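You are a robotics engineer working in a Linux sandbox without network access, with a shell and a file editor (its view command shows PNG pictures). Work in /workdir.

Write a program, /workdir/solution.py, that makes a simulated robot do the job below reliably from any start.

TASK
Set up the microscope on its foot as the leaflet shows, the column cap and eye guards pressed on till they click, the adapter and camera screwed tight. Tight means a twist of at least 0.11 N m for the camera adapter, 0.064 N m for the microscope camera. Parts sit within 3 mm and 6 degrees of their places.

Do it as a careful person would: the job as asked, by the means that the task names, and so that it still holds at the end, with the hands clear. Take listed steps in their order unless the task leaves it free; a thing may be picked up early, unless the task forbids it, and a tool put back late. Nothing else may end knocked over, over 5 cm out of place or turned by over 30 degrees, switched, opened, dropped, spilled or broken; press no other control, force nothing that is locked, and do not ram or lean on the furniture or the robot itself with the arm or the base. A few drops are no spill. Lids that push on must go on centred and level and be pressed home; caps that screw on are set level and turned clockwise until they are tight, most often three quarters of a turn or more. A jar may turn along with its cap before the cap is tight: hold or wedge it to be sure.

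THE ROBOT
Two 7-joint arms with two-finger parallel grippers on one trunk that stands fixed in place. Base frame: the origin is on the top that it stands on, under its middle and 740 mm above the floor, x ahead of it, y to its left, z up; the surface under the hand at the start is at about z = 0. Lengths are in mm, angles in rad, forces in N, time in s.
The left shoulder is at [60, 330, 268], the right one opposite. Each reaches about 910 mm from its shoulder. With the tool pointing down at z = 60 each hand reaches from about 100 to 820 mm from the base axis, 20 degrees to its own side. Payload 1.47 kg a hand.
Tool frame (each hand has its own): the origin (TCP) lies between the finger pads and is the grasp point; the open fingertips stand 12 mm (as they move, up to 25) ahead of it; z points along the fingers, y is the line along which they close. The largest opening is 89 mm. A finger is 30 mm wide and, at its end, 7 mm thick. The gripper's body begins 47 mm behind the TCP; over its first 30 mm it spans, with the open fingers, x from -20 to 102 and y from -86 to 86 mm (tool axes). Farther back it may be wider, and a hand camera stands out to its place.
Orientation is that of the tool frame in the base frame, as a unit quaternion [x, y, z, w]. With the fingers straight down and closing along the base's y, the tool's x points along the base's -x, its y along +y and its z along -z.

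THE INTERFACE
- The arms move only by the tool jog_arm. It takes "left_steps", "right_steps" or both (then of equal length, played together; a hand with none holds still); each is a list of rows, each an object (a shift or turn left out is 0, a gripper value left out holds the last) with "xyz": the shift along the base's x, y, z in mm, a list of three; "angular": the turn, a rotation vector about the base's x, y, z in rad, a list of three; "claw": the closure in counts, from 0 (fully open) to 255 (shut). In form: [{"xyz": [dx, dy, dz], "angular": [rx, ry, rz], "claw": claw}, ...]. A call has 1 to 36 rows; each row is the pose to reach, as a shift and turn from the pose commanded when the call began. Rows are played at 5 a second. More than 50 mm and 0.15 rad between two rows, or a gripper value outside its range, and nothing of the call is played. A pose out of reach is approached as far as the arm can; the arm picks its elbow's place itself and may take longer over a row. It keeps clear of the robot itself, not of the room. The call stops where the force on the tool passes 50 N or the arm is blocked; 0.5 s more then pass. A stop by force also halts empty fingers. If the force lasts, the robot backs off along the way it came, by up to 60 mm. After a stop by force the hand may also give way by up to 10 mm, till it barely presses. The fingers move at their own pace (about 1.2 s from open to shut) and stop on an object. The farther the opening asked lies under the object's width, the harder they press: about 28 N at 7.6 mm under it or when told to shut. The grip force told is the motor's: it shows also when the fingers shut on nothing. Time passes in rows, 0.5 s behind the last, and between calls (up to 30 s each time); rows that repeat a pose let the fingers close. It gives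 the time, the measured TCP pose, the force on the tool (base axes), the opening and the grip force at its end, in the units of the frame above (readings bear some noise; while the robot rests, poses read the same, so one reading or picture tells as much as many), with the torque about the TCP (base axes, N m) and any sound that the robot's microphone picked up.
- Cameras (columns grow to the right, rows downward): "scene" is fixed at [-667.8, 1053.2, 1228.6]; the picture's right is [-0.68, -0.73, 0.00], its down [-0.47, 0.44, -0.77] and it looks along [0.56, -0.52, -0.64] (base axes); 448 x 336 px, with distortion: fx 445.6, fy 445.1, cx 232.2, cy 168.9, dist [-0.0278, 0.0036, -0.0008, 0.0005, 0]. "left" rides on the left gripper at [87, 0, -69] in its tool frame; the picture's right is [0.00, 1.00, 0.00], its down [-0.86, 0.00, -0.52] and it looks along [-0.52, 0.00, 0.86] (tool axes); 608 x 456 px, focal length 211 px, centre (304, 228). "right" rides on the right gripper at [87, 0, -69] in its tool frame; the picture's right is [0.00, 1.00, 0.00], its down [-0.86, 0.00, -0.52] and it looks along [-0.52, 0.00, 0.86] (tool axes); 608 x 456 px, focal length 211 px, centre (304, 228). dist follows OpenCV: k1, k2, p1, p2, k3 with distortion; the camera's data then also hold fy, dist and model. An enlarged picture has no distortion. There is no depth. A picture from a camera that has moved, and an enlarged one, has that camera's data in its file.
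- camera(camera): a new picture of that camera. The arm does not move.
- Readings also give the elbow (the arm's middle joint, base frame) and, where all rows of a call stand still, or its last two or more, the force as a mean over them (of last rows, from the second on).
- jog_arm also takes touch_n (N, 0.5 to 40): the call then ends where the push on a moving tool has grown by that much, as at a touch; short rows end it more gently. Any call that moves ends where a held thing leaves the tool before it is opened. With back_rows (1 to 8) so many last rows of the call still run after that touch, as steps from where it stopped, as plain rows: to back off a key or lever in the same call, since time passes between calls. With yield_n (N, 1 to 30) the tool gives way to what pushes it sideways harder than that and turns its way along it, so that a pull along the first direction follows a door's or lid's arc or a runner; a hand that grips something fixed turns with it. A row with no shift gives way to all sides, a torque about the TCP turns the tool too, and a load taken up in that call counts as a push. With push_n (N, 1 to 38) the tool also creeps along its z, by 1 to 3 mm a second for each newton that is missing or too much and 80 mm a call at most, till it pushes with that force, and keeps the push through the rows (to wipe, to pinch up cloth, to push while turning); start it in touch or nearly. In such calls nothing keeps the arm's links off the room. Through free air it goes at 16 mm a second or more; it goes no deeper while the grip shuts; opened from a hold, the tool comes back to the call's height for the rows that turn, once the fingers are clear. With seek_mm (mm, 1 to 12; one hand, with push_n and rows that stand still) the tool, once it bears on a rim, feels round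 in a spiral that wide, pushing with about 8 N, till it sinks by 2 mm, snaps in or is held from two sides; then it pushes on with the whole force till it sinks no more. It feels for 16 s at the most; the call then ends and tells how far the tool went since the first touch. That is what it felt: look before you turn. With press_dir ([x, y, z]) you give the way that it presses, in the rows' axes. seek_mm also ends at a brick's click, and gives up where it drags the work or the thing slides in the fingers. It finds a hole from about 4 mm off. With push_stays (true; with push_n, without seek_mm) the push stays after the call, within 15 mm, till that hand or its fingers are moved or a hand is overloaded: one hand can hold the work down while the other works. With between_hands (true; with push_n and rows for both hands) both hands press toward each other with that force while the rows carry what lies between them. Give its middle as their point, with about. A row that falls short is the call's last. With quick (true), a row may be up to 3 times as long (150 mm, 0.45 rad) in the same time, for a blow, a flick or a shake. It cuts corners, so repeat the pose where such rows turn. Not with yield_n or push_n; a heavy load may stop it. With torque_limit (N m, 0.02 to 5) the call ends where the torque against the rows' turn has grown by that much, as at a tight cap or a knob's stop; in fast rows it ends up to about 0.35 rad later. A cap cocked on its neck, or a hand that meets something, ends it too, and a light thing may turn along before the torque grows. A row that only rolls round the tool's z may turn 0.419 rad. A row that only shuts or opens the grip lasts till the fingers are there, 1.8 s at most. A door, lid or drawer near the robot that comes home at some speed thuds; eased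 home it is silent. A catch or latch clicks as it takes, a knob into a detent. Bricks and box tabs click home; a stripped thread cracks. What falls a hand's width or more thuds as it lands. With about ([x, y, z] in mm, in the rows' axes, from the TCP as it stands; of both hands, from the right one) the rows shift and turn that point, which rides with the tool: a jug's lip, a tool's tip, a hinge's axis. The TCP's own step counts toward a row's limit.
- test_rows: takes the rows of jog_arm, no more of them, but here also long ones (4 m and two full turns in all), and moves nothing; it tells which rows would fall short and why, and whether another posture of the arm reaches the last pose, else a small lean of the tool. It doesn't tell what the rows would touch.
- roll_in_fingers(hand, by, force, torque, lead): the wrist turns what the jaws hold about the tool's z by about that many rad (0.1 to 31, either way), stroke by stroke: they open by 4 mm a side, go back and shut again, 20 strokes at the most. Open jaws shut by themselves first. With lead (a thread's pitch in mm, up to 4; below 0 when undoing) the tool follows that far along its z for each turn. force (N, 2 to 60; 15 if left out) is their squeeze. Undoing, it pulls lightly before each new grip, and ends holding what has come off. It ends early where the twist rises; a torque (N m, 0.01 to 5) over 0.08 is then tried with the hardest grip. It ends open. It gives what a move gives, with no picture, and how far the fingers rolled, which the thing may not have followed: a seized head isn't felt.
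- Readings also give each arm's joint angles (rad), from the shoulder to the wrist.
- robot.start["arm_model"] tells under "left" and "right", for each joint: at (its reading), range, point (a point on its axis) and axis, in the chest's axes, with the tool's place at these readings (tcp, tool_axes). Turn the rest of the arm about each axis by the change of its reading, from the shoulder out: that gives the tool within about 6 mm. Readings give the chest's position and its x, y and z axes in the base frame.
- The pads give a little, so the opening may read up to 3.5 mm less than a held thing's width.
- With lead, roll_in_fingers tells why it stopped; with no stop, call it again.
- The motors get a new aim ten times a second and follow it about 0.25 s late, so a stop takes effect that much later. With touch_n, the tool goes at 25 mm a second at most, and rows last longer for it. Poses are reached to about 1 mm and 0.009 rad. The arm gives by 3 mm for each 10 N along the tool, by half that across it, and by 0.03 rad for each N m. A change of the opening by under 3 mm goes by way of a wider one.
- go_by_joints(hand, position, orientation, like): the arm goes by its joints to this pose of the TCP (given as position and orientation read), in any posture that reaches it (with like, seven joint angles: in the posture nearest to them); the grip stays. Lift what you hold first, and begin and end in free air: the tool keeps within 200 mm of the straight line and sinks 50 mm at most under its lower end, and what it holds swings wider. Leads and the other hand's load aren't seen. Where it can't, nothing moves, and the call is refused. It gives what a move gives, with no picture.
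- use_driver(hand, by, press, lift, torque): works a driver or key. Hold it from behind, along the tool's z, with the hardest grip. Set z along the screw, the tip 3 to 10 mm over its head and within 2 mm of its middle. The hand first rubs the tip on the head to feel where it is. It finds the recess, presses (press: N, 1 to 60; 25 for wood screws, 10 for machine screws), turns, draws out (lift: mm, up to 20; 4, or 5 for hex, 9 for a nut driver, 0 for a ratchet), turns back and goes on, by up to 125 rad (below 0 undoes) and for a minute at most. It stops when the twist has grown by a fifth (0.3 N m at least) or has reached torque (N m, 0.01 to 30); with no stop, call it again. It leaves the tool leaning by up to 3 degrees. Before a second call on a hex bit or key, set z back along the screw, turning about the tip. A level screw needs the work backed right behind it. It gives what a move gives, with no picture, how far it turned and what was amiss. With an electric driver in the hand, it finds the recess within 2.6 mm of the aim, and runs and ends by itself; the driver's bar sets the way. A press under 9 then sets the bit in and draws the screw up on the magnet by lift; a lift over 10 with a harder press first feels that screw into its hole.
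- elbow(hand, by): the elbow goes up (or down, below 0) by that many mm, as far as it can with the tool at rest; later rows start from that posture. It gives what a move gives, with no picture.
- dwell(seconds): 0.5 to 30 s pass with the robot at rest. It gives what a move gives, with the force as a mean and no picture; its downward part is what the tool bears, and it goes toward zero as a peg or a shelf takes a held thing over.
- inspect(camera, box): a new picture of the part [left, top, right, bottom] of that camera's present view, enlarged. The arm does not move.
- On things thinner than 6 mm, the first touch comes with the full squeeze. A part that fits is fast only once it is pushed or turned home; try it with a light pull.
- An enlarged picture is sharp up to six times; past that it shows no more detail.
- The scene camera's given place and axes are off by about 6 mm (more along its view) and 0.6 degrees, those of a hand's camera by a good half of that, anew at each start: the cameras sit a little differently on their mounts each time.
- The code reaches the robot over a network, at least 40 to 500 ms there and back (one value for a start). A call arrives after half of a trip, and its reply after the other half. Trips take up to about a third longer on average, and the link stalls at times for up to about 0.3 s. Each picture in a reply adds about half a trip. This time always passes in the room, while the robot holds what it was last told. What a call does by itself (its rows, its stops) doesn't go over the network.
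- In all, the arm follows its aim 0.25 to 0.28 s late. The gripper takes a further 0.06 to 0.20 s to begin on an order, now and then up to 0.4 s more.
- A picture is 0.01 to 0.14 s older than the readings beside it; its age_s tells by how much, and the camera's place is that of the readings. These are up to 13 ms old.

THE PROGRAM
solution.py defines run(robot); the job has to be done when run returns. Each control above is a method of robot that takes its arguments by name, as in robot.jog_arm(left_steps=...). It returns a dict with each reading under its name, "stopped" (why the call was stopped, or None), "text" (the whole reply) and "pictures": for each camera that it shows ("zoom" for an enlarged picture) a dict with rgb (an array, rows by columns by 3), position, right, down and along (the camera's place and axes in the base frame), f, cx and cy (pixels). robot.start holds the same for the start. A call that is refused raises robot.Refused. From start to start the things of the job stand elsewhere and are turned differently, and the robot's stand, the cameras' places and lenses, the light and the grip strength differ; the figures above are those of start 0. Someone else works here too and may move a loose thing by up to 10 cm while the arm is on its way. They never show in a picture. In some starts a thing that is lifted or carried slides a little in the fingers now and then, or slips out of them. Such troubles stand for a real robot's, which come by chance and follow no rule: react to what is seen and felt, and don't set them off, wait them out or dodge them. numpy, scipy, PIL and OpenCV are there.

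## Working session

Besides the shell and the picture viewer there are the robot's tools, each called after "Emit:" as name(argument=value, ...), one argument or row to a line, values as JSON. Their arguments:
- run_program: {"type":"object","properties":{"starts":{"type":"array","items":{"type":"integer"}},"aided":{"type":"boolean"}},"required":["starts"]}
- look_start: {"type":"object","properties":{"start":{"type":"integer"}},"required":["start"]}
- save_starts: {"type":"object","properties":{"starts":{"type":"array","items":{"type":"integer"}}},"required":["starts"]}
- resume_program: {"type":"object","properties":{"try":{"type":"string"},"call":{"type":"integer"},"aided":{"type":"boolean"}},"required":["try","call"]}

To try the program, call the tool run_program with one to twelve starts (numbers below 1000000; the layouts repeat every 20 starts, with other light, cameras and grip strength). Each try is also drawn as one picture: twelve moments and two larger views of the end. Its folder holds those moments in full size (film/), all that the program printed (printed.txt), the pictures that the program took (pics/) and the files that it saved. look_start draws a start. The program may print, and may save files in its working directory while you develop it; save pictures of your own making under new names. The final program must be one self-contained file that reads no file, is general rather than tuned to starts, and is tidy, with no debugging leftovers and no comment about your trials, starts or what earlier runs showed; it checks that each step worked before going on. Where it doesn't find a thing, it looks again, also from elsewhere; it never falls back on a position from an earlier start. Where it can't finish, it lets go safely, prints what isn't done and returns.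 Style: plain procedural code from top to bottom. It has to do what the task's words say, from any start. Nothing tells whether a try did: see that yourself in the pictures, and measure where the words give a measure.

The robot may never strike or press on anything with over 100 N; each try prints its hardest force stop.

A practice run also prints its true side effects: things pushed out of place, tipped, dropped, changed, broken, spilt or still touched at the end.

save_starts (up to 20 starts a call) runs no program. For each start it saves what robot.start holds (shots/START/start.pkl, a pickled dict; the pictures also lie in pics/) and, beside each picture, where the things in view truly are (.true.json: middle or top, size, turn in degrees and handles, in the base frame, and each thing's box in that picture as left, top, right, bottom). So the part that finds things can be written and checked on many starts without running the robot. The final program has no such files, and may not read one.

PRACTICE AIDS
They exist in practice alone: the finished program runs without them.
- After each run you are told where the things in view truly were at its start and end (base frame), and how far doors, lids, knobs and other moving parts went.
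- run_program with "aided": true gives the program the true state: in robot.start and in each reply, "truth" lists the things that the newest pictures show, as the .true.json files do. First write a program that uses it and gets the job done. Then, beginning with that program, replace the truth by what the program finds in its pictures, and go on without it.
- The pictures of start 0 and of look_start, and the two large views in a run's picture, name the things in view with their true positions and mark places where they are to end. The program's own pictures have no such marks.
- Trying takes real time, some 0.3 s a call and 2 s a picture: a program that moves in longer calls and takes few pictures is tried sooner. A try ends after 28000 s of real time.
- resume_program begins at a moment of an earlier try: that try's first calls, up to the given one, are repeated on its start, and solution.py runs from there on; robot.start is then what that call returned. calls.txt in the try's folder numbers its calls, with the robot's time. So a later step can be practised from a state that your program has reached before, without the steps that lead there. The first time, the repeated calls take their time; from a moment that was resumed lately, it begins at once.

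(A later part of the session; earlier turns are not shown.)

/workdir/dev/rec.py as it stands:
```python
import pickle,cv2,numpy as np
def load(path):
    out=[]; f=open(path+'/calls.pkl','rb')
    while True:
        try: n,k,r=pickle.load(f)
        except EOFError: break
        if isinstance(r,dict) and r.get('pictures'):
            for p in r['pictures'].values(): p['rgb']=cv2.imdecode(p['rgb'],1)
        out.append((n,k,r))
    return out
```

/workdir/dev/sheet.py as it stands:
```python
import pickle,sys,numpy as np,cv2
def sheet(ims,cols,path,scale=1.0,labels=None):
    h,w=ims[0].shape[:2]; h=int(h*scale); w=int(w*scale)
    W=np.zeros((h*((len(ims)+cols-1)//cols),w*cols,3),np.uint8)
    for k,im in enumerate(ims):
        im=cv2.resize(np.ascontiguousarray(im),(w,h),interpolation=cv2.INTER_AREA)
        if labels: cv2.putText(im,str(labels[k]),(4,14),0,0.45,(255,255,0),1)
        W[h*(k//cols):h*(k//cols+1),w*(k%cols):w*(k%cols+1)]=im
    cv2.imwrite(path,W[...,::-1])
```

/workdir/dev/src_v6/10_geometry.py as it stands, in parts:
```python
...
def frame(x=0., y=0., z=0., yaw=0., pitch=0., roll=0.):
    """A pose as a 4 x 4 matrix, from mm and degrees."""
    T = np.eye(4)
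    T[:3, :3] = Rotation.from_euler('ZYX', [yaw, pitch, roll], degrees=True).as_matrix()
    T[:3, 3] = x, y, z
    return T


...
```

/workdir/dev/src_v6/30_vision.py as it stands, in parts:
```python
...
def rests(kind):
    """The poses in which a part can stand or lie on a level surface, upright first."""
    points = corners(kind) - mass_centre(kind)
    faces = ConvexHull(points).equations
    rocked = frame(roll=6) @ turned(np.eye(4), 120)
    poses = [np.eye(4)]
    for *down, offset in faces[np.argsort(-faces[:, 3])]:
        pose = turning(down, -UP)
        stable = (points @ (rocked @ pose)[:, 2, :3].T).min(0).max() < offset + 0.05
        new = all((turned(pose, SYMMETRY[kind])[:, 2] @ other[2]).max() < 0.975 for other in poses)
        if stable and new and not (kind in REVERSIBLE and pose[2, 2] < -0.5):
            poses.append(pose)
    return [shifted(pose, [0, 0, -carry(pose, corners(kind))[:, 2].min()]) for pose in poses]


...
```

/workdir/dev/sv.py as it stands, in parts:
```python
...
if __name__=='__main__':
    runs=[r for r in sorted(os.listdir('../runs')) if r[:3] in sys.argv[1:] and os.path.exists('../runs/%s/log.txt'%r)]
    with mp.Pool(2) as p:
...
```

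```bash
cd /workdir && cat src/10_geometry.py src/25_arms.py
```

```text
"""Sets up the stereo microscope on its foot, in the leaflet's order.

Every part is described by a few rounded blocks. The hand cameras find the parts by their colours and measure them
by their edges: on the table, between the fingers and in their seats. For each step the easier hand and grip are
chosen; a part that is out of reach is first moved to a free spot, and one that has fallen over is stood up by
passing it from hand to hand. Lengths are in mm, and angles in degrees unless they come from or go to the robot.
"""

import contextlib
import functools
import itertools

import cv2
import numpy as np
from scipy.spatial import ConvexHull
from scipy.spatial.transform import Rotation


# ------------------------------------------------------------------ frames

UP = np.array([0, 0, 1.])


def frame(x=0., y=0., z=0., yaw=0., pitch=0., roll=0.):
    """A pose as a 4 x 4 matrix, from mm and degrees."""
    T = np.eye(4)
    T[:3, :3] = Rotation.from_euler('ZYX', [yaw, pitch, roll], degrees=True).as_matrix()
    T[:3, 3] = x, y, z
    return T


def nudge(step):
    """A pose from a shift and a rotation vector."""
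    T = np.eye(4)
    T[:3, :3] = cv2.Rodrigues(np.array(step[3:6], float))[0]
    T[:3, 3] = step[:3]
    return T


def turning(direction, onto):
    """The least turn that brings one direction onto another."""
    T = np.eye(4)
    T[:3, :3] = Rotation.align_vectors([onto], [direction])[0].as_matrix()
    return T


def turn_of(T):
    return Rotation.from_matrix(T[:3, :3]).as_rotvec()


def inv(T):
    return np.linalg.inv(T)


def step_to(A, B):
    """The shift and rotation vector that lead from one pose to another, in the first one's frame."""
    return np.append(inv(A)[:3] @ B[:, 3], turn_of(inv(A) @ B))


def turned(pose, count):
    """A pose turned about its own z to so many even steps."""
    return pose @ np.array([frame(yaw=yaw) for yaw in np.arange(0, 360, 360 / count)])


def carry(T, points):
    points = np.asarray(points, float)
    return cv2.transform(points.reshape(-1, 1, 3), T[:3]).reshape(points.shape) if points.size else points


def shifted(T, by):
    U = T.copy()
    U[..., :3, 3] += by
    return U


def norm(v):
    return np.sqrt(np.einsum('...i,...i', v, v))


def unit(v):
    return v / (norm(v)[..., None] + 1e-12)


def apart(A, B):
    """Distance in mm and angle in degrees between two poses."""
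    return norm(A[:3, 3] - B[:3, 3]), np.degrees(norm(turn_of(inv(A) @ B)))


# ------------------------------------------------------------------ arms

HANDS = ('left', 'right')
SIDE = {'left': 1, 'right': -1}
readings = {}       # the newest value of each reading


def measured(hand):
    T = np.eye(4)
    T[:3, :3] = Rotation.from_quat(readings[hand + '_orientation']).as_matrix()
    T[:3, 3] = readings[hand + '_position']
    return T


def holding(hand, thing):
    """True while the fingers are shut on a part, even if it has slid to where it is thinner."""
    return 'held' in thing and readings[hand + '_finger_gap'] > 3 and readings[hand + '_grasp_force'] > 5


def roll_left(hand):
    """How far the tool can still turn about its z, in rad, one way and the other."""
    return readings[hand + " joints allow a turn about the tool's z of"]


def other_hand(hand):
    return HANDS[1 - HANDS.index(hand)]


def shoulder(hand):
    return np.add(readings['arm_model'][hand]['point'][0], readings['chest position'])


def finger_tip(gap):
    """How far the fingertips stand ahead of the TCP."""
    return np.sqrt(54.7 ** 2 - (gap / 2 - 9.4) ** 2) - 30


@functools.cache
def arm_bases():
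    """The arms' pedestals and the post between them."""
    pedestals = [disc('white', d, 0, height, at=frame(*shoulder(hand)[:2]))
                 for hand in HANDS for d, height in ((126, 10), (95, 330))]
    return pedestals + [disc('black', 100, 0, 110, at=frame(-10)), block('black', 110, 56, 5, 85, 105, at=frame(22)),
                        rod('black', 60, (0, 0, 100), (-165, 0, 730))]


@functools.cache
def gripper_shape(gap):
    """The gripper's body and camera, then each finger's pad, back and link, in the tool frame."""
    tip = finger_tip(gap)
    shape = [block('black', 48, 106, 8, -80, -42), block('black', 70, 106, 20, -260, -80),
             block('black', 26, 34, 1, -125, -80, at=frame(-47)), block('black', 38, 34, 1, -125, -62, at=frame(91))]
    for side in BOTH:
        shape += [block('black', 31, 9, 1, tip - 42, tip, at=frame(y=side * (gap / 2 + 4.5))),
                  block('black', 22, 15, 1, tip - 50, tip - 10, at=frame(y=side * (gap / 2 + 9))),
                  block('black', 24, 26, 1, 0, 52, at=frame(0, side * (gap / 2 + 4), tip - 44, roll=-side * 141))]
    return shape


def hanging(x, y, z, yaw):
    """The tool pointing down, with its camera looking toward yaw."""
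    return frame(x, y, z, yaw, 180)


def parking(hand):
    return hanging(240, SIDE[hand] * 620, 340, -SIDE[hand] * 90)


def parked(hand):
    return apart(measured(hand), parking(hand))[0] < 20


def posture(hand, T):
    """The joint angles, with the elbow up, for a pose or a stack of poses, and points under the forearm.

    The angles are not a number where a pose is out of reach.
    """
    x, z = T[..., :3, 0], T[..., :3, 2]
    flange = T[..., :3, 3] - 247 * z - shoulder(hand)
    upper, lower = 293 + 52.5j, 342.5 - 77.5j       # the two links in the arm's plane: length, and offset across it
    forearm = unit(flange * [1, 1, 0])
    for _ in range(6):
        offset = unit(forearm - z * (forearm * z).sum(-1)[..., None])
        wrist = flange - 76 * offset
        outward = unit(wrist * [1, 1, 0])
        target = wrist[..., 2] + 1j * norm(wrist[..., :2])
        cosine = (abs(target) ** 2 - abs(upper) ** 2 - abs(lower) ** 2) / (2 * abs(upper * lower))
        elbow = np.arccos(np.clip(cosine, -1, 1)) + np.angle(upper / lower)
        lean = np.angle(target / (upper + lower * np.exp(1j * elbow)))
        forearm = outward * np.sin(lean + elbow)[..., None] + UP * np.cos(lean + elbow)[..., None]
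    hinge, level = np.cross(offset, z), np.cross(UP, outward)

    def angle(a, b, axis):
        return SIDE[hand] * np.arctan2((np.cross(a, b) * axis).sum(-1), (a * b).sum(-1))

    joints = [angle([1, 0, 0], outward, -UP), lean, 0 * lean, elbow, angle(level, hinge, -forearm),
              np.arccos((forearm * z).sum(-1)), angle(offset, x, -z)]
    underside = [shoulder(hand) + wrist - back * forearm + aside * level - [0, 0, 55 - abs(aside) / 2]
                 for back in range(-30, 240, 30) for aside in (-50, -25, 0, 25, 50)]
    return np.where(abs(cosine)[..., None] < 1, np.stack(joints, -1), np.nan), np.stack(underside, -2)


def strain(hand, T):
    """How awkward a pose is for an arm: near 0 when easy, infinite when out of reach."""
    joints = posture(hand, T)[0]
    slack = np.minimum(joints - [-2.2, -1.9, -3, 0.55, -2.7, 0.1, -2.9], [2.2, 1.95, 3, 3.26, 2.7, 3, 2.9] - joints)
    return np.where((slack > 0).all(-1), (np.maximum(0, 1 - slack / 0.6) ** 2).sum(-1), np.inf)


def line(A, B, pace=40., turn=7.):
    """Poses from A (left out) to B, one a row, at most so many mm and degrees apart."""
    distance, angle = apart(A, B)
    count = int(max(distance / pace, angle / turn)) + 1
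    return [A @ nudge(step_to(A, B) * (k + 1) / count) for k in range(count)]


def arc(hand, A, B):
    """Poses from A to B round the shoulder, turning the way that the last joint allows."""
    centre = shoulder(hand)
    (ax, ay, az), (bx, by, bz) = A[:3, 3] - centre, B[:3, 3] - centre
    start, swing = np.arctan2(ay, ax), np.arctan2(by, bx) - np.arctan2(ay, ax)
    roll = np.nan_to_num(posture(hand, B)[0][6] - readings[hand + '_joint angles'][6])
    yaw = np.degrees(swing + SIDE[hand] * roll)
    rest = turn_of(inv(A) @ frame(yaw=-yaw) @ B)
    ra, rb = np.hypot(ax, ay), np.hypot(bx, by)
    length = norm([swing * max(ra, rb), rb - ra, bz - az])
    count = int(max(length / 40, (abs(yaw) + np.degrees(norm(rest))) / 7)) + 1
    poses = []
    for s in np.linspace(0, 1, count + 1)[1:]:
        T = frame(yaw=yaw * s) @ A @ nudge(np.append([0, 0, 0], rest * s))
        reach, bearing = ra + (rb - ra) * s, start + swing * s
        T[:3, 3] = centre + [reach * np.cos(bearing), reach * np.sin(bearing), az + (bz - az) * s]
        poses.append(T)
    return poses


def rows_for(hand, poses, gap=None):
    """Poses as rows; a turn of more than half a circle stays one."""
    start, turn, rows = measured(hand), np.zeros(3), []
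    claw = {} if gap is None else {'claw': int(np.clip(round(255 * (1 - gap / 89)), 0, 255))}
    for T in poses:
        short = turn_of(T @ inv(start))
        turn = min(short, short - 2 * np.pi * unit(short), key=lambda option: norm(option - turn))
        rows.append({'xyz': (T - start)[:3, 3].tolist(), 'angular': turn.tolist(), **claw})
    return {hand + '_steps': rows}


def play(robot, hand, poses, gap=None, **options):
    """Plays poses as rows, with the fingers gap apart. True if the hand got to the last one without a stop."""
    while poses:
        poses = line(measured(hand), poses[0], 48, 8.4)[:-1] + poses
        chunk, poses = poses[:20], poses[20:]
        readings.update(robot.jog_arm(**rows_for(hand, chunk, gap), **options))
        distance, angle = apart(chunk[-1], measured(hand))
        if readings['stopped'] or distance > 8 or angle > 3:
            return False
    return True


def grip_to(robot, hand, gap):
    play(robot, hand, [measured(hand)], gap)


def settle(robot, hand, goal, within=0.8):
    """Corrects a hand's pose till it reads within so many mm of a nearby goal."""
    for _ in range(3):
        distance, angle = apart(measured(hand), goal)
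        if distance < within and angle < within:
            break
        play(robot, hand, line(measured(hand), goal))
```

```bash
cd /workdir/dev && cat > x_rests.py <<'E'
import re
src=''.join(open('../src/'+f).read() for f in ['10_geometry.py','20_parts.py','25_arms.py','30_vision.py'])
for rock in (6,8,10):
    g={}
    exec(src.replace('frame(roll=6)','frame(roll=%d)'%rock),g)
    np=g['np']
    print('rock',rock)
    for k in g['SHAPES']:
        print('  ',k,[tuple(np.round(p[2,:3],2).tolist()) for p in g['rests'](k)])
E
python x_rests.py; cat hook.py; ls
```

```text
rock 6
   foot [(0.0, 0.0, 1.0), (-0.0, 0.34, -0.94), (0.0, -0.99, -0.13)]
   clamp [(0.0, 0.0, 1.0), (-0.0, 0.0, -1.0), (0.0, -1.0, 0.0), (-1.0, 0.0, 0.0)]
   board [(0.0, 0.0, 1.0), (-0.02, 0.0, -1.0), (0.0, -1.0, 0.0), (-0.0, 1.0, 0.0)]
   lamp [(0.0, 0.0, 1.0), (0.97, -0.0, -0.23), (-0.01, 0.98, -0.19), (0.01, -0.98, -0.19), (-0.97, 0.0, 0.24), (0.52, 0.77, -0.37), (0.52, -0.77, -0.38)]
   column [(0.0, 0.0, 1.0), (-0.0, 1.0, -0.0), (1.0, -0.0, -0.0), (-0.83, -0.56, 0.0), (-0.0, 0.0, -1.0)]
   sleeve [(0.0, 0.0, 1.0), (0.0, -1.0, 0.0), (1.0, -0.0, 0.0)]
   bracket [(0.0, 0.0, 1.0), (-0.0, 0.41, -0.91), (1.0, 0.0, 0.0), (-1.0, 0.0, 0.0), (-0.96, -0.28, 0.0), (0.96, -0.28, -0.0), (-0.89, 0.0, -0.45), (0.0, -1.0, 0.0)]
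   cap [(0.0, 0.0, 1.0), (-0.0, 0.0, -1.0), (0.98, 0.2, 0.0)]
   zoom [(0.0, 0.0, 1.0), (-0.0, 1.0, 0.0), (-0.79, -0.62, 0.0), (-0.79, 0.61, -0.0), (1.0, 0.0, 0.0), (0.94, -0.0, -0.33), (-0.0, 0.0, -1.0)]
   head [(0.0, 0.0, 1.0), (-0.0, -0.24, -0.97), (-0.0, 0.89, 0.46), (-0.72, 0.0, 0.69), (0.72, -0.0, 0.69), (0.92, -0.33, -0.23), (0.92, -0.39, 0.0), (-0.87, -0.32, -0.37), (-0.92, -0.39, 0.0), (-0.91, -0.33, 0.26), (0.91, -0.33, 0.26), (0.0, 0.57, -0.82), (0.0, -1.0, 0.0)]
   eyepiece [(0.0, 0.0, 1.0), (0.2, 0.98, 0.0), (-0.0, 0.0, -1.0)]
   guard [(0.0, 0.0, 1.0), (0.2, 0.98, 0.0)]
   adapter [(0.0, 0.0, 1.0), (-0.0, 0.0, -1.0), (0.98, 0.2, -0.0), (0.76, 0.15, -0.63)]
   camera [(0.0, 0.0, 1.0), (-0.0, 0.0, -1.0), (-1.0, 0.0, -0.0), (0.85, -0.0, 0.53)]
rock 8
   foot [(0.0, 0.0, 1.0), (-0.0, 0.34, -0.94), (0.0, -0.99, -0.13)]
   clamp [(0.0, 0.0, 1.0), (-0.0, 0.0, -1.0), (0.0, -1.0, 0.0), (-1.0, 0.0, 0.0)]
   board [(0.0, 0.0, 1.0), (-0.02, 0.0, -1.0)]
   lamp [(0.0, 0.0, 1.0), (0.97, -0.0, -0.23), (-0.01, 0.98, -0.19), (0.01, -0.98, -0.19), (-0.97, 0.0, 0.24), (0.52, 0.77, -0.37)]
   column [(0.0, 0.0, 1.0), (-0.0, 1.0, -0.0), (1.0, -0.0, -0.0), (-0.83, -0.56, 0.0)]
   sleeve [(0.0, 0.0, 1.0), (0.0, -1.0, 0.0), (1.0, -0.0, 0.0)]
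   bracket [(0.0, 0.0, 1.0), (-0.0, 0.41, -0.91), (1.0, 0.0, 0.0), (-1.0, 0.0, 0.0), (0.0, -1.0, 0.0)]
   cap [(0.0, 0.0, 1.0), (-0.0, 0.0, -1.0), (0.98, 0.2, 0.0)]
   zoom [(0.0, 0.0, 1.0), (-0.0, 1.0, 0.0), (-0.79, -0.62, 0.0), (-0.79, 0.61, -0.0), (1.0, 0.0, 0.0), (0.94, -0.0, -0.33), (-0.0, 0.0, -1.0)]
   head [(0.0, 0.0, 1.0), (-0.0, -0.24, -0.97), (-0.0, 0.89, 0.46), (-0.72, 0.0, 0.69), (0.72, -0.0, 0.69), (0.92, -0.33, -0.23), (0.92, -0.39, 0.0), (-0.87, -0.32, -0.37), (-0.92, -0.39, 0.0), (-0.91, -0.33, 0.26), (0.91, -0.33, 0.26), (0.0, 0.57, -0.82), (0.0, -1.0, 0.0)]
   eyepiece [(0.0, 0.0, 1.0), (0.2, 0.98, 0.0), (-0.0, 0.0, -1.0)]
   guard [(0.0, 0.0, 1.0), (0.2, 0.98, 0.0)]
   adapter [(0.0, 0.0, 1.0), (-0.0, 0.0, -1.0), (0.98, 0.2, -0.0), (0.76, 0.15, -0.63)]
   camera [(0.0, 0.0, 1.0), (-0.0, 0.0, -1.0), (-1.0, 0.0, -0.0), (0.85, -0.0, 0.53)]
rock 10
   foot [(0.0, 0.0, 1.0), (-0.0, 0.34, -0.94), (0.0, -0.99, -0.13)]
   clamp [(0.0, 0.0, 1.0), (-0.0, 0.0, -1.0), (0.0, -1.0, 0.0), (-1.0, 0.0, 0.0)]
   board [(0.0, 0.0, 1.0), (-0.02, 0.0, -1.0)]
   lamp [(0.0, 0.0, 1.0), (0.97, -0.0, -0.23), (-0.01, 0.98, -0.19), (0.01, -0.98, -0.19), (-0.97, 0.0, 0.24)]
   column [(0.0, 0.0, 1.0), (-0.0, 1.0, -0.0), (1.0, -0.0, -0.0)]
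   sleeve [(0.0, 0.0, 1.0), (0.0, -1.0, 0.0), (1.0, -0.0, 0.0)]
   bracket [(0.0, 0.0, 1.0), (-0.0, 0.41, -0.91), (1.0, 0.0, 0.0), (-1.0, 0.0, 0.0), (0.0, -1.0, 0.0)]
   cap [(0.0, 0.0, 1.0), (-0.0, 0.0, -1.0), (0.98, 0.2, 0.0)]
   zoom [(0.0, 0.0, 1.0), (-0.0, 1.0, 0.0), (-0.79, -0.62, 0.0), (-0.79, 0.61, -0.0), (1.0, 0.0, 0.0), (0.94, -0.0, -0.33), (-0.0, 0.0, -1.0)]
   head [(0.0, 0.0, 1.0), (-0.0, -0.24, -0.97), (-0.0, 0.89, 0.46), (-0.72, 0.0, 0.69), (0.72, -0.0, 0.69), (0.92, -0.33, -0.23), (0.92, -0.39, 0.0), (-0.87, -0.32, -0.37), (-0.92, -0.39, 0.0), (-0.91, -0.33, 0.26), (0.91, -0.33, 0.26), (0.0, 0.57, -0.82), (0.0, -1.0, 0.0)]
   eyepiece [(0.0, 0.0, 1.0), (0.2, 0.98, 0.0), (-0.0, 0.0, -1.0)]
   guard [(0.0, 0.0, 1.0), (0.2, 0.98, 0.0)]
   adapter [(0.0, 0.0, 1.0), (-0.0, 0.0, -1.0), (0.98, 0.2, -0.0), (0.76, 0.15, -0.63)]
   camera [(0.0, 0.0, 1.0), (-0.0, 0.0, -1.0), (-1.0, 0.0, -0.0), (0.85, -0.0, 0.53)]

# ---- dev hook
import warnings as _w; _w.filterwarnings("ignore", "Gimbal")
import pickle as _pk, time as _tm, traceback as _tb, resource as _rs
class _Rec:
    def __init__(s, robot):
        s._r = robot; s.start = robot.start; s.Refused = robot.Refused; s.n = 0
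        s.f = open('calls.pkl', 'wb'); _pk.dump(('start', {}, s._pack(robot.start)), s.f)
    def _pack(s, r):
        r = dict(r)
        if r.get('pictures'):
            r['pictures'] = {k: {**p, 'rgb': cv2.imencode('.png', p['rgb'])[1]} for k, p in r['pictures'].items()}
        return r
    def __getattr__(s, name):
        def call(**k):
            s.n += 1
            try: r = getattr(s._r, name)(**k)
            except s.Refused as e:
                _pk.dump((name, k, ('refused', str(e))), s.f); s.f.flush(); note('REFUSED', name, e); raise
            _pk.dump((name, k, s._pack(r)), s.f); s.f.flush()
            return r
        return call
_log = []; _rec = []
def note(*a):
    def f(x):
        if isinstance(x, np.ndarray) and x.shape == (4, 4):
            return str(np.round(x[:3, 3], 1).tolist()) + str(np.round(Rotation.from_matrix(x[:3, :3]).as_euler('ZYX', degrees=True), 1).tolist())
        if isinstance(x, (np.ndarray, float, np.floating)): return str(np.round(np.asarray(x, float), 2).tolist())
        if isinstance(x, (tuple, list)): return '(' + ' '.join(map(f, x)) + ')'
        return str(x)
    _log[0].write('%d t%.0f ' % (_rec[0].n if _rec else 0, readings.get('time', 0)) + ' '.join(map(f, a)) + '\n'); _log[0].flush()
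def said():
    return ' | '.join(l for l in readings['text'].split('\n') if not l.startswith(('time', 'left', 'right', 'chest')))[:300]
_run = run
def run(robot):
    _log[:] = [open('log.txt', 'w')]; _rec[:] = [_Rec(robot)]; t = _tm.time(); c = _tm.process_time()
    try: _run(_rec[0])
    except Exception: note(_tb.format_exc()); print(_tb.format_exc()[-600:])
    note('END real %.0f cpu %.0f rss %d' % (_tm.time() - t, _tm.process_time() - c, _rs.getrusage(0).ru_maxrss // 1024))
import copy as _cp, os as _os
_do_step = do_step
def where(hand, thing, step):
    seat = seat_of(step)
    return carry(inv(seat), (measured(hand) @ thing['held'])[:3, 3]), np.array(readings[hand + '_ft_force']) @ seat[:3, :3], np.array(readings[hand + '_wrist_torque']) @ seat[:3, :3], readings[hand + '_finger_gap'], said()
def do_step(robot, step):
    if step is not STEPS[len(built) - 1]: return True
    _pk.dump(dict(things=things, built=built, room=room, mounts=mounts, table_tints=table_tints,
                  f={h: robot.start['pictures'][h]['f'] for h in HANDS}), open('state_%d.pkl' % robot.n, 'wb'))
    note('STEP', len(built), step['kind'], _tm.strftime('%H:%M:%S'), 'cpu %.0f rss %d' % (_tm.process_time(), _rs.getrusage(0).ru_maxrss // 1024))
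    ok = _do_step(robot, step)
    return ok and len(built) < globals().get('STOP', 99)
if globals().get('STATE'):
    def get_to_know(robot):
        s = _pk.load(open(STATE, 'rb'))
        things[:] = s['things']; built[:] = s['built']; room.update(s['room']); mounts.update(s['mounts']); table_tints.update(s['table_tints'])
        robot.start['pictures'] = {h: {'f': s['f'][h]} for h in HANDS}
        return True
a.py
base0.py
c1.py
c2.py
c3.py
c4.py
c5.py
c6.py
c7.py
c8.py
cal.py
cal2.py
cal3.py
cal4.py
calib.py
calls.py
cams0.pkl
data.py
e1.py
e2.py
e3.py
e3b.py
e4.py
e5.py
e6.py
ed.py
final.sh
geo.py
grid.py
h1.py
h2.py
hook.py
inv
inv.py
inv2.py
inv3.py
inv4.py
inv5.py
k1.py
layouts.pkl
lg.py
lint.py
ln.py
ln2.py
ln3.py
mk.sh
models0.py
oldik.py
ov.py
pics.py
r1.py
r2.py
r3.py
rc.py
rec.py
replay_old.py
rp.py
rp_015_start14.pkl
rp_015_start18.pkl
s1.py
s2.py
s3.py
s4.py
s5.py
s6.py
sheet.py
src_v1
src_v2
src_v3
src_v4
src_v5
src_v5a
src_v6
st1.py
st2.py
state_18_268.pkl
sv.py
sv2.py
t_reach.py
t_survey.py
x_bracket.py
x_drop.py
x_guard.py
x_reach.py
x_rests.py
x_under.py
```

```bash
cd /workdir && for d in runs/02[2-8]_*; do grep -H -A40 " LOST " $d/log.txt 2>/dev/null | grep -E " LOST |confirm| seen " | awk -v d=$d 'BEGIN{p=0} / LOST /{print; p=1; next} / seen /{if(p){print; p=0}}' | cut -c1-170 | sed 's/runs\///; s/\/log.txt//' ; done | head -120
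```

```text
025_start73:86 t221 LOST [569.4, 129.3, 31.9][-14.7, 0.7, -0.1] 0.0 head pan, tilt: [0.161, 1.11] | heard: thud | stopped in row 19 (left hand): the held thi
025_start73-104 t280 seen board [562.5, 144.6, -0.0][-15.5, 0.0, 0.0] 0.89 (0.27 0.07)
025_start76:230 t517 LOST [264.1, -466.4, 182.1][43.4, 0.1, -0.0] 0.1 heard: thud | stopped in row 16 (right hand): the held thing left the tool; the command
025_start76-245 t566 seen zoom [221.3, -512.9, -0.0][25.6, 0.0, -0.0] 0.9 (0.25 0.03)
025_start78:255 t546 LOST [307.1, -24.5, 262.4][-90.8, -0.2, 36.4] 25.6 
025_start83:68 t189 LOST [269.5, -120.1, 39.4][0.2, -12.5, -0.2] 54.0 stopped in row 2 (left hand): the force on the tool changed by as much as was asked; th
025_start83-86 t238 seen clamp [268.2, -120.2, -0.1][179.0, -0.0, -0.0] 0.73 (0.56 0.09)
025_start83:322 t714 LOST [421.2, 13.9, 316.1][-152.6, -1.5, 9.8] 0.3 heard: thud | stopped in row 17 (left hand): the held thing left the tool; the commande
025_start83:491 t1128 LOST [384.4, -100.0, 29.2][74.6, 0.0, -0.4] 0.0 stopped in row 4 (right hand): the force on the tool changed by as much as was asked; t
025_start83-522 t1226 seen adapter [392.5, -98.1, 15.7][-91.5, -78.8, 90.1] 0.68 (1.19 0.06)
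026_start100:83 t188 LOST [356.3, 150.0, 44.7][-90.1, -0.6, -0.3] 0.2 stopped in row 1 (left hand): the held thing left the tool; the commanded pose is now t
026_start100-93 t201 seen lamp [477.9, 431.2, 0.0][157.1, 0.0, -0.0] 0.85 (1.11 0.08)
026_start100:195 t405 LOST [557.1, 146.1, 237.7][105.9, 0.7, -1.2] 0.0 stopped in row 7 (left hand): the held thing left the tool; the commanded pose is now 
026_start100-211 t440 seen bracket [525.9, 143.0, -0.0][107.7, -0.0, -0.0] 0.71 (0.29 0.16)
026_start100:215 t451 LOST [527.2, 143.2, 259.7][107.6, 0.1, -0.2] 0.2 heard: thud | stopped in row 8 (left hand): the held thing left the tool; the commande
026_start101:403 t1014 LOST [262.4, -377.7, 257.9][-5.4, -1.3, -0.4] 0.0 heard: thud | stopped in row 8 (right hand): the held thing left the tool; the comma
026_start101-416 t1060 seen adapter [364.1, -384.3, 15.7][-94.9, -78.8, 89.9] 0.78 (0.86 0.19)
026_start102:163 t427 LOST [277.4, 97.0, 123.8][1.2, -0.3, 0.5] 0.0 stopped in row 7 (left hand): the held thing left the tool; the commanded pose is now the
026_start102-178 t466 seen column [301.0, 124.3, 0.0][-6.9, -0.0, 0.0] 0.78 (0.25 0.22)
026_start102:266 t678 LOST [493.3, -142.8, 179.6][147.9, 0.0, 0.2] 0.0 stopped in row 7 (left hand): the held thing left the tool; the commanded pose is now 
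026_start102-280 t718 seen zoom [505.6, -142.6, -0.0][152.0, -0.0, -0.0] 0.86 (0.15 0.18)
026_start102:284 t730 LOST [492.2, -147.5, 181.6][146.6, 0.4, 0.4] 0.0 stopped in row 8 (left hand): the held thing left the tool; the commanded pose is now 
026_start102-298 t769 seen zoom [509.8, -142.6, 0.0][158.5, -0.0, -0.0] 0.88 (0.07 0.18)
026_start103:73 t182 LOST [368.4, -331.3, 27.3][60.1, -4.8, -0.2] 54.3 stopped in row 2 (left hand): the force on the tool changed by as much as was asked; t
026_start103-89 t227 seen clamp [371.5, -327.4, -1.2][-121.1, -0.3, -0.1] 0.81 (0.17 0.07)
026_start105:345 t836 LOST [530.3, 60.6, 14.1][-149.9, 0.2, -0.1] 0.0 stopped in row 7 (right hand): the force on the tool changed by as much as was asked; t
026_start105-363 t878 seen guard [528.7, 62.1, 0.0][79.5, -0.0, -0.0] 0.84 (0.98 0.73)
026_start111:73 t202 LOST [267.4, -248.8, 104.0][101.8, 0.2, 0.2] 8.6 stopped in row 20 (left hand): the held thing left the tool; the commanded pose is now 
026_start111-103 t280 seen clamp [249.8, -263.5, 18.6][83.8, 0.0, -0.0] 0.52 (3.1 0.21)
026_start111:211 t526 LOST [217.5, -229.9, 124.2][95.0, -0.5, -0.7] 0.0 heard: thud | stopped in row 16 (right hand): the held thing left the tool; the comma
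026_start111:328 t839 LOST [561.8, -170.7, 266.4][171.5, 0.8, 0.0] 0.0 heard: thud | stopped in row 12 (right hand): the held thing left the tool; the comman
026_start111-347 t905 seen bracket [674.4, -164.7, -0.0][-162.9, 0.0, -0.0] 0.75 (0.83 0.25)
026_start111:545 t1315 LOST [314.1, -297.1, 323.1][83.5, 0.6, 0.7] 0.0 heard: thud | stopped in row 20 (right hand): the held thing left the tool; the comman
026_start111-561 t1367 seen adapter [376.5, -370.7, 0.1][44.8, 0.0, -0.0] 0.72 (0.76 1.04)
026_start111:567 t1384 LOST [417.1, 3.3, 210.0][179.9, -0.3, -0.3] 0.0 heard: thud, thud | stopped in row 7 (right hand): the held thing left the tool; the c
026_start111-580 t1443 seen adapter [546.8, 113.8, 34.5][-28.4, 0.0, 180.0] 0.81 (0.54 1.21)
028_start126:249 t678 LOST [68.9, -561.4, 82.7][-105.0, -0.4, 0.0] 21.5 heard: thud | stops so far: 1, the hardest at 50 N | stopped in row 15 (right hand): 
028_start126:474 t1436 LOST [50.9, 559.3, 29.0][-134.8, 0.3, 0.2] 25.9 stops so far: 1, the hardest at 50 N | stopped in row 2 (left hand): the force on the 
028_start126-487 t1475 seen column [49.4, 557.3, 194.0][-140.3, -0.0, 180.0] 0.93 (1.16 5.76)
028_start126:890 t2454 LOST [578.7, -19.6, 34.5][30.0, 0.2, -0.3] 0.0 heard: thud | stops so far: 1, the hardest at 50 N | stopped in row 19 (right hand): th
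028_start126-907 t2534 seen camera [369.2, 13.9, 40.0][80.5, 0.0, 180.0] 0.71 (0.7 0.21)
028_start135:221 t498 LOST [432.5, -97.0, 238.4][-84.9, 0.6, 1.0] 0.2 stopped in row 7 (right hand): the held thing left the tool; the commanded pose is now 
028_start135-236 t550 seen bracket [448.9, -87.6, 0.0][-80.2, 0.0, -0.0] 0.73 (0.29 0.12)
028_start135:342 t760 LOST [367.8, -451.8, 286.2][-117.1, -2.7, 14.7] 0.0 heard: thud | stopped in row 18 (right hand): the held thing left the tool; the com
```

```bash
cd /workdir && for d in runs/02[4-8]_*; do s=${d##*start}; awk -v s=$s -v d=${d##*/} '/ PLAN /{ if ($5>3.0) print s%20, d, $1, $4, $5, $6, ($0 ~ /None/ ? "" : "relay") }' $d/log.txt; done | sort -n -s -k1,1 | awk '{k=$2" "$4; if (k!=p) printf "\n%s %s %s:", $1,$2,$4; printf " %s(%s%s)", $5, substr($6,1,1), ($7==""?"":"R"); p=k}'; echo; grep -c UNREACH runs/02[4-8]_*/log.txt | grep -v ':0'
```

```text
0 025_start80 board: 3.68(l)
0 025_start80 guard: 3.59(rR)
0 026_start100 board: 3.66(l)
0 028_start120 board: 3.7(l)
0 028_start120 guard: 5.49(rR)
0 028_start120 camera: 17.68(l)
1 025_start81 board: 3.57(l)
1 025_start81 lamp: 4.05(l) 3.06(l) 4.13(l) 4.33(rR) 4.32(rR) 5.03(lR)
1 026_start101 board: 3.58(l)
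1 026_start101 lamp: 4.01(lR)
1 026_start101 adapter: 4.41(r)
2 025_start82 board: 3.16(l)
2 026_start102 board: 3.15(l)
2 028_start122 board: 3.15(l)
2 028_start122 sleeve: 3.08(l)
3 025_start83 clamp: 4.14(lR)
3 025_start83 board: 4.14(l)
3 025_start83 eyepiece: 4.74(l)
3 025_start83 adapter: 3.14(rR) 4.26(l)
3 026_start103 clamp: 4.13(lR)
3 026_start103 board: 4.09(l)
4 026_start104 board: 3.16(l)
4 026_start104 adapter: 3.22(rR)
5 026_start105 board: 3.26(r)
5 026_start105 guard: 3.4(rR)
6 026_start106 board: 3.52(l)
6 026_start106 column: 3.62(l) 5.03(l) 6.21(l) 7.54(lR) 8.38(l) 9.35(l) 10.32(l) 11.24(lR) 12.26(l) 13.13(l) 14.31(l) 15.64(lR) 16.48(l) 17.45(l) 18(N) 3.59(l) 4.41(l) 6.24(l) 7.24(l) 8.22(lR) 9.07(l) 10.04(l) 10.99(l) 11.81(l) 12.63(l) 14.34(l) 15.34(l) 16.32(lR) 17.17(l) 18(N)
6 028_start126 board: 3.52(l)
6 028_start126 column: 6.82(l) 18(N) 5.75(r) 6.94(l)
6 028_start126 cap: 3.14(lR)
6 028_start126 guard: 3.03(rR)
6 028_start126 camera: 3.03(l)
7 026_start107 eyepiece: 3.02(r)
7 026_start107 guard: 3.17(rR)
8 024_start68 eyepiece: 4.0(r) 6.51(r)
8 024_start68 head: 3.73(r) 3.68(r) 3.54(r) 3.84(r) 3.83(r) 3.83(r)
8 026_start108 board: 3.19(r)
8 026_start108 guard: 3.41(rR)
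8 026_start108 adapter: 3.82(rR) 6.45(rR) 8.0(rR) 3.64(r) 4.36(r) 5.92(r) 6.74(r)
8 028_start128 guard: 3.4(rR)
8 028_start128 adapter: 8.2(lR) 11.27(rR) 11.7(lR) 15.05(lR) 15.08(rR) 17.78(rR) 18(N) 8.87(lR)
8 028_start128 camera: 3.13(rR)
9 026_start109 clamp: 3.78(lR)
9 026_start109 board: 3.55(l)
9 026_start109 guard: 3.28(rR)
10 024_start70 head: 3.16(l) 3.06(r) 3.06(r)
10 024_start70 eyepiece: 8.41(lR)
10 026_start110 board: 3.79(l)
10 026_start110 adapter: 3.33(rR)
11 024_start71 cap: 3.35(r)
11 024_start71 head: 3.25(r) 4.15(r)
11 026_start111 board: 4.17(l)
11 026_start111 column: 5.16(l)
11 026_start111 bracket: 4.48(lR) 5.33(lR)
11 026_start111 adapter: 3.83(r)
12 025_start72 board: 6.59(lR)
13 025_start73 board: 5.86(lR) 3.01(r)
13 025_start73 column: 4.7(l) 5.79(l)
13 028_start133 board: 5.86(lR)
13 028_start133 guard: 3.11(rR)
14 025_start74 board: 3.08(l)
15 025_start75 board: 3.1(l)
15 025_start75 zoom: 3.02(r)
15 028_start135 board: 3.3(l)
15 028_start135 zoom: 3.23(r)
16 025_start76 board: 3.86(r)
17 025_start77 board: 3.74(l)
17 025_start77 cap: 3.17(lR)
17 025_start77 guard: 3.15(rR)
19 025_start79 board: 3.52(l)
runs/024_start71/log.txt:1
runs/025_start73/log.txt:5
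runs/025_start74/log.txt:3
runs/025_start78/log.txt:3
runs/025_start81/log.txt:3
runs/025_start82/log.txt:5
runs/025_start83/log.txt:2
runs/026_start102/log.txt:6
runs/026_start105/log.txt:1
runs/026_start106/log.txt:43
runs/026_start108/log.txt:6
runs/026_start109/log.txt:1
runs/026_start111/log.txt:6
runs/028_start122/log.txt:7
runs/028_start126/log.txt:5
runs/028_start128/log.txt:12
runs/028_start133/log.txt:2
```

```bash
cd /workdir/dev && python lg.py 028_start128 'STEP 15 ' 1 90 230
```

```text
437 STEP 15 adapter 05:15:55 cpu 283 rss 281
437 PLAN adapter 8.2 left [0,3.3,27][-90,-60,-180] (adapter [320,0,0.1][135,0,0.0]) False
441 UNREACHABLE left [144,-260,27][-142,-60,180] left hand would fall short: row 18,19,20,21,22,23,24,25,26,27,28 (row 18: the arm would meet the other arm; short by 7.0 mm and 0.017 rad; another posture of the arm reaches the las
443 UNREACHABLE left [144,-260,27][-142,-60,180] left hand would fall short: row 18,19,20,21,22,23,24,25,26,27,28 (row 18: the arm would meet the other arm; short by 7.0 mm and 0.017 rad; another posture of the arm reaches the las
443 PLAN adapter 11.27 right [0,3.7,30][-90,30,-180] (adapter [320,130,0.0][75,0,0.0]) False
448 seen adapter [141,-263,0][146,0,0] 0.73 (1.04 3.31)
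449 MISSED adapter None [-0.12,-0.27,74] 45.9
451 PLAN adapter 11.7 left [0,3.3,27][-90,-60,-180] (adapter [320,0,0.1][135,0,0.0]) False
455 UNREACHABLE left [143,-261,27][-142,-60,180] left hand would fall short: row 19,20,21,22,23,24,25,26,27,28 (row 19: the arm would meet the other arm; short by 23.0 mm and 0.07 rad; another posture of the arm reaches the last p
457 UNREACHABLE left [143,-261,27][-142,-60,180] left hand would fall short: row 19,20,21,22,23,24,25,26,27,28 (row 19: the arm would meet the other arm; short by 23.0 mm and 0.07 rad; another posture of the arm reaches the last p
457 PLAN adapter 15.05 left [0,3.3,27][-90,-60,-180] (adapter [320,0,0.1][135,0,0.0]) False
459 UNREACHABLE left [143,-261,27][-142,-60,180] left hand would fall short: row 19,20,21,22,23,24,25,26,27,28 (row 19: the arm would meet the other arm; short by 23.0 mm and 0.07 rad; another posture of the arm reaches the last p
461 UNREACHABLE left [143,-261,27][-142,-60,180] left hand would fall short: row 19,20,21,22,23,24,25,26,27,28 (row 19: the arm would meet the other arm; short by 23.0 mm and 0.07 rad; another posture of the arm reaches the last p
461 PLAN adapter 15.08 right [0,3.7,30][-90,30,-180] (adapter [320,130,0.0][75,0,0.0]) False
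465 travel right [138,-266,105][53,30,-180] False stopped in row 15 (right hand): the arm was blocked (forearm on something outside)
468 untangled right [240,-620,419][-90,0.1,-179] [-0.98,-0.41,02,1.89,01,1.66,0.56]
471 seen adapter [141,-263,0][144,0,0] 0.74 (0.35 1.05)
472 MISSED adapter None [0.11,0.72,73] 45.8
474 PLAN adapter 17.78 right [0,3.7,30][-90,30,-180] (adapter [320,130,0.0][75,0,0.0]) False
476 UNREACHABLE right [139,-266,30][53,30,-180] right hand would fall short: row 8,9,10,11,12,13,14 (row 8: the arm would meet the robot's body; short by 5.0 mm and 0.0 rad; another posture of the arm reaches the last pose)
480 UNREACHABLE right [139,-266,30][53,30,-180] right hand would fall short: row 19,20,21,22,23,24,25 (row 19: the arm would meet the robot's body; short by 9.0 mm and 0.0 rad; another posture of the arm reaches the last pose)
480 PLAN adapter 18 None None None False
486 recognise adapter (([262,-188,48][32,-49,166] 1.08
487 recognise adapter (([289,-289,53][47,0,-180] 1.08
493 confirm [268,-200,48][43,-49,166] 0.07 0.79
498 confirm [289,-289,53][47,0,-180] 0.12 0.84
512 recognise adapter (([18,-302,30][-142,-49,166] 1.01
519 confirm [2.0,-309,44][-172,-0.4,177] 0.05 0.72
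524 recognise adapter (([141,-263,0.1][-0.1,0,0.0] 1.5))
526 recognise adapter (([-29,-327,30][21,-49,166] 1.05
531 confirm [141,-263,0.1][1.4,0,0] 0.65 1.47
531 PLAN adapter 8.87 left [0,3.3,27][-90,-60,-180] (adapter [320,0,0.1][135,0,0.0]) False
540 seen adapter [142,-263,0.1][-47,0,0] 0.74 (0.68 3.86)
542 gripped [0.47,0.49,01] 31.5 24.7 [0.8,-0.3,-0.4]
549 held adapter [1.3,-0.1,-1.0][0.1,1.9,0.0] 0.86
550 set down adapter [318,-0.2,2.0][134,0.4,-0.3] 1.9 stops so far: 1 | stopped in row 13 (left hand): TOUCH
552 PLAN adapter 0.35 right [0,0,36][15,0,180] None False
559 untangled left [239,619,420][90,-0.3,179] [-1.0,-0.42,01,1.89,0,1.66,0.56]
567 seen adapter [317,-0.1,0.1][30,0,0] 0.74 (2.33 0.95)
569 gripped [0.63,0.6,-0.27] 31.5 25.1 [-0.7,-0.4,1.1]
574 held adapter [0.6,-0.3,-1.3][0,-0.3,0] 0.86
574 measured zoom [0,0,0][0,0,0.0] 0.0
574 measured head [-0.2,0.6,-0.5][0,0.2,-0.1] 0.83
575 aligned [0.43,0.02,8.23] [0.59,-0.12,-0.29] [0.02,0,02] 31.5 stops so far: 1
576 touch [0.06,-0.58,1.44] [-0.51,0.01,0.9] [-0.13,0.02,01] 31.5 stops so far: 1 | stopped in row 7 (right hand): TOUCH
577 push [0.08,-0.49,1.24] [-0.38,-3.25,7.07] [-0.24,03,03] 31.5 stops so far: 1
577 seek [0.08,-0.49,1.24] [-0.38,-3.25,7.07] [-0.24,03,03] 31.5 stops so far: 1
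579 turned 151.16 151.16 [383,-233,271][144,0.1,179] [04,0.17,01] [-4.8,0.9,6.1] (0.35 -6.28) stops so far: 1
585 turned 179.03 330.19 [383,-233,270][145,0.5,179] [-0.26,0.17,0.02] [-1.5,-2.4,5.0] (0.35 -6.28) stops so far: 1
591 turned 178.81 509.0 [383,-233,269][147,0.8,179] [-0.1,0.15,0.02] [-2.8,0.4,5.0] (0.35 -6.28) stops so far: 1
597 turned 178.92 687.91 [383,-233,268][147,1.1,179] [0,0.01,0.05] [-1.0,0.2,4.4] (0.35 -6.28) stops so far: 1
603 turned 178.91 866.83 [383,-234,267][149,1.7,179] [0.02,0.05,0.05] [-0.6,1.4,4.1] (0.35 -6.28) stops so far: 1
609 turned 178.81 1045.63 [383,-234,265][150,1.8,179] [0.06,07,0.04] [2.4,-0.3,5.2] (0.35 -6.28) stops so far: 1
614 turned 29.69 1075.32 [383,-234,264][-59,-2.1,-179] [0.05,02,02] [-0.3,0.7,0.4] (2.97 -4.36) stops so far: 1 | stopped in row 7 (right hand): the torque grew by the amount asked
619 turned 2.62 1077.94 [383,-233,265][118,1.4,178] [0.03,0.03,03] [-1.1,-0.2,0.4] (6.11 -1.4) stops so far: 1 | stopped in row 3 (right hand): the torque grew by the amount asked
619 RELEASE [384,-234,230][102,1.4,-1.7] 31.8 stops so far: 1 | stopped in row 3 (right hand): the torque grew by the amount asked
622 measured zoom [0,0,0][0,0,0.0] 0.0
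622 measured head [-0.3,-1.4,-0.3][-0.5,-0.3,0.0] 0.85
622 seated adapter [-0.6,-0.3,-0.7][0,0.1,-0.2] 0.81
59 lines
```

```bash
cd /workdir/dev && python lg.py 028_start120 'STEP 16 ' 1 40 230; grep -h "PLAN camera" ../runs/025_start80/log.txt ../runs/0*_start{0,20,40,60}/log.txt | cut -c1-150; cat rp.py | head -60
```

```text
435 STEP 16 camera 05:16:50 cpu 269 rss 279
435 PLAN camera 17.68 left [0,0,39][0,0,180] None False
440 seen camera [110,-26,0][-49,0,0] 0.91 (1.13 0.75)
442 gripped [-0.18,-0.53,-0.16] 46.0 20.5 [0.4,1.1,0.6]
447 held camera [0.1,0.4,-0.1][-0.4,-0.6,0.2] 0.8
447 measured head [0.3,-0.3,-0.6][-0.2,0.1,0] 0.89
447 measured adapter [1.1,-0.3,0.6][0.5,0.2,-0.3] 0.82
449 aligned [0.08,05,10] [0.56,-0.67,-0.99] [01,0,01] 46.0 
450 touch [-0.8,06,2.92] [1.06,-0.72,09] [0.08,0.16,0] 46.0 stopped in row 8 (left hand): TOUCH
451 push [-0.66,0.1,2.81] [-1.16,-2.33,7.61] [08,0.25,0.03] 46.0 
451 seek [-0.66,0.1,2.81] [-1.16,-2.33,7.61] [08,0.25,0.03] 46.0 
453 turned 100.73 100.73 [373,149,304][164,-0.4,179] [-0.2,-0.17,0.0] [-0.4,0.1,4.9] (0.35 -6.28) 
459 turned 178.5 279.23 [373,148,303][165,0.1,179] [-0.17,07,0.02] [0.7,0.7,4.2] (0.35 -6.28) 
465 turned 178.96 458.19 [373,149,303][166,0.5,179] [09,0.19,0.01] [-3.9,1.9,3.3] (0.35 -6.28) 
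471 turned 178.84 637.03 [374,150,303][167,1.1,-179] [-0.12,0.29,0.02] [-3.4,0,4.7] (0.35 -6.28) 
477 turned 178.48 815.51 [373,150,302][169,0.7,-178] [0.15,0.25,0.0] [-4.4,0.5,4.4] (0.35 -6.28) 
483 turned 178.37 993.87 [373,150,301][171,0.5,-179] [0.17,0.26,0.01] [0.5,0.9,3.3] (0.35 -6.28) 
488 turned 73.87 1067.75 [373,150,301][-83,-2.0,-178] [02,0.11,05] [-0.5,1.1,1.1] (2.27 -5.24) stopped in row 17 (left hand): the torque grew by the amount asked
493 turned 2.28 1070.03 [373,149,301][94,-0.2,178] [0.02,03,08] [1.1,-1.0,1.1] (5.41 -2.09) stopped in row 3 (left hand): the torque grew by the amount asked
493 RELEASE [374,149,263][95,1.0,-1.3] 46.2 stopped in row 3 (left hand): the torque grew by the amount asked
496 measured head [0.6,0,0.1][1.0,-0.3,0.1] 0.82
496 measured adapter [-1.4,0,-0.4][0.7,-0.4,0.1] 0.8
496 seated camera [0.8,-0.7,0.9][5.7,0.1,-0.4] 0.81
497 END real 1917 cpu 281 rss 279

25 lines
414 t894 PLAN camera 0.58 left [0.0, -0.0, 39.0][-0.0, 0.0, 180.0] None False
460 t1132 PLAN camera 0.7 left [-0.0, 0.0, 39.0][-0.0, 0.0, 180.0] None
"""helpers to replay views of a recorded run"""
from data import *
import re
def note(*a): print(*[np.round(x,2) if isinstance(x,(np.ndarray,float)) else x for x in a])
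def P(T): return str(np.round(T[:3,3],1).tolist())+str(np.round(Rotation.from_matrix(T[:3,:3]).as_euler('ZYX',degrees=True),1).tolist())
def parse(s):
    return [frame(*eval(a),*eval(b)) for a,b in re.findall(r'(\[[-\d., ]+\])(\[[-\d., ]+\])',s)]
def opened(run):
    C=load('/workdir/runs/'+run); readings.update(C[0][2])
    L=open('/workdir/runs/'+run+'/log.txt').read().split('\n')
    T=parse([l for l in L if ' calibrated ' in l][-1]); mounts.update(left=MOUNT@T[1],right=MOUNT@T[2])
    V={}; rd=dict(C[0][2])
    for i,(n,k,r) in enumerate(C):
        if isinstance(r,dict):
            rd.update(r)
            if n=='inspect': V[i]=(k['camera'],r['pictures']['zoom'],rd[k['camera']+'_position'],rd[k['camera']+'_finger_gap'])
    first=[view_of(*V[i]) for i in sorted(V)[:8]]
    for h in HANDS: learn_table_tint(h,[v for v in first if v['hand']==h])
    find_table(first)
    return C,L,lambda i:view_of(*V[i])
def overlay(v,kind,pose,others=()):
    im=np.uint8(255*(np.clip(v['image'],0,255)/255.)**0.8)[...,::-1].copy()
    p,t,r=visible_edges(v,kind,pose,others)
    if len(p):
        for (x,y),rim in zip(project(v,carry(pose,p))[0],r): im[int(np.clip(y+.5,0,455)),int(np.clip(x+.5,0,607))]=(0,0,255) if rim else (0,255,0)
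    return im
def show(ims,n=3):
    ims=list(ims)
    while len(ims)%n: ims.append(0*ims[0])
    cv2.imwrite('/workdir/v/a.png',np.vstack([np.hstack(ims[i:i+n]) for i in range(0,len(ims),n)]))
```

```bash
cd /workdir/dev && cat data.py | head -40; grep -n "from_robot\|arm_bases" src_v5/*.py; ls ../runs/028_start120 | head -40
```

```text
import sys,glob,pickle; sys.path.insert(0,'/workdir/dev')
from rec import load
from sheet import sheet
for f in sorted(glob.glob('/workdir/src/*.py')): exec(compile(open(f).read(),f,'exec'))
NAMES={'microscope foot':'foot','board clamp':'clamp','practice board':'board','spot lamp':'lamp','microscope column':'column','spacer sleeve':'sleeve','focus bracket':'bracket','column cap':'cap','zoom body':'zoom','prism head':'head','microscope eyepiece':'eyepiece','eye guard':'guard','camera adapter':'adapter','microscope camera':'camera'}
OFF={'lamp':(-7.5,0),'bracket':(0,53.7),'head':(0,4.9)}
def true_things(C):
    d={}
    for n,k,r in C:
        if isinstance(r,dict):
            for t in r.get('truth',[]):
                if t['name'] in NAMES:
                    kind=NAMES[t['name']]; c=t['centre']
                    if not any(kk==kind and np.hypot(cc[0]-c[0],cc[1]-c[1])<5 for kk,cc in d):
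                        d[kind,tuple(c)]=frame(c[0],c[1],12 if kind=='board' else 0,t['yaw'])@frame(*OFF.get(kind,(0,0)))
    return [(k[0],T) for k,T in d.items()]
def survey_data(path):
    C=load(path); rd=dict(C[0][2]); pics=[]
    for n,k,r in C[1:]:
        if n in('camera','inspect'):
            pics.append((k['camera'],list(r['pictures'].values())[0],dict(rd)))
        elif isinstance(r,dict): rd.update(r)
    return C[0][2],pics,true_things(C)
src_v5/25_arms.py:41:def arm_bases():
src_v5/30_vision.py:109:                            strikes(arm_bases(), camera[:3, 3], ahead)])
src_v5/50_room.py:100:    for hull in sorted(hulls + [solid['hull'] for solid in arm_bases()], key=lambda hull: hull[:, 2].max()):
src_v5/50_room.py:109:    return arm_bases() + [other_arm]
src_v5/60_plan.py:105:            from_robot = distance_to(robot_beside(hand), swept).min()
src_v5/60_plan.py:106:            cost += 3 * max(0, 1 - least / 8) ** 2 + max(0, 1 - from_robot / 25) ** 2 * 4
calls.pkl
calls.txt
film
film.png
log.txt
pics
printed.txt
solution.py
state_101.pkl
state_118.pkl
state_133.pkl
state_151.pkl
state_171.pkl
state_193.pkl
state_213.pkl
state_231.pkl
state_251.pkl
state_271.pkl
state_289.pkl
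state_308.pkl
state_375.pkl
state_435.pkl
state_64.pkl
state_82.pkl
```

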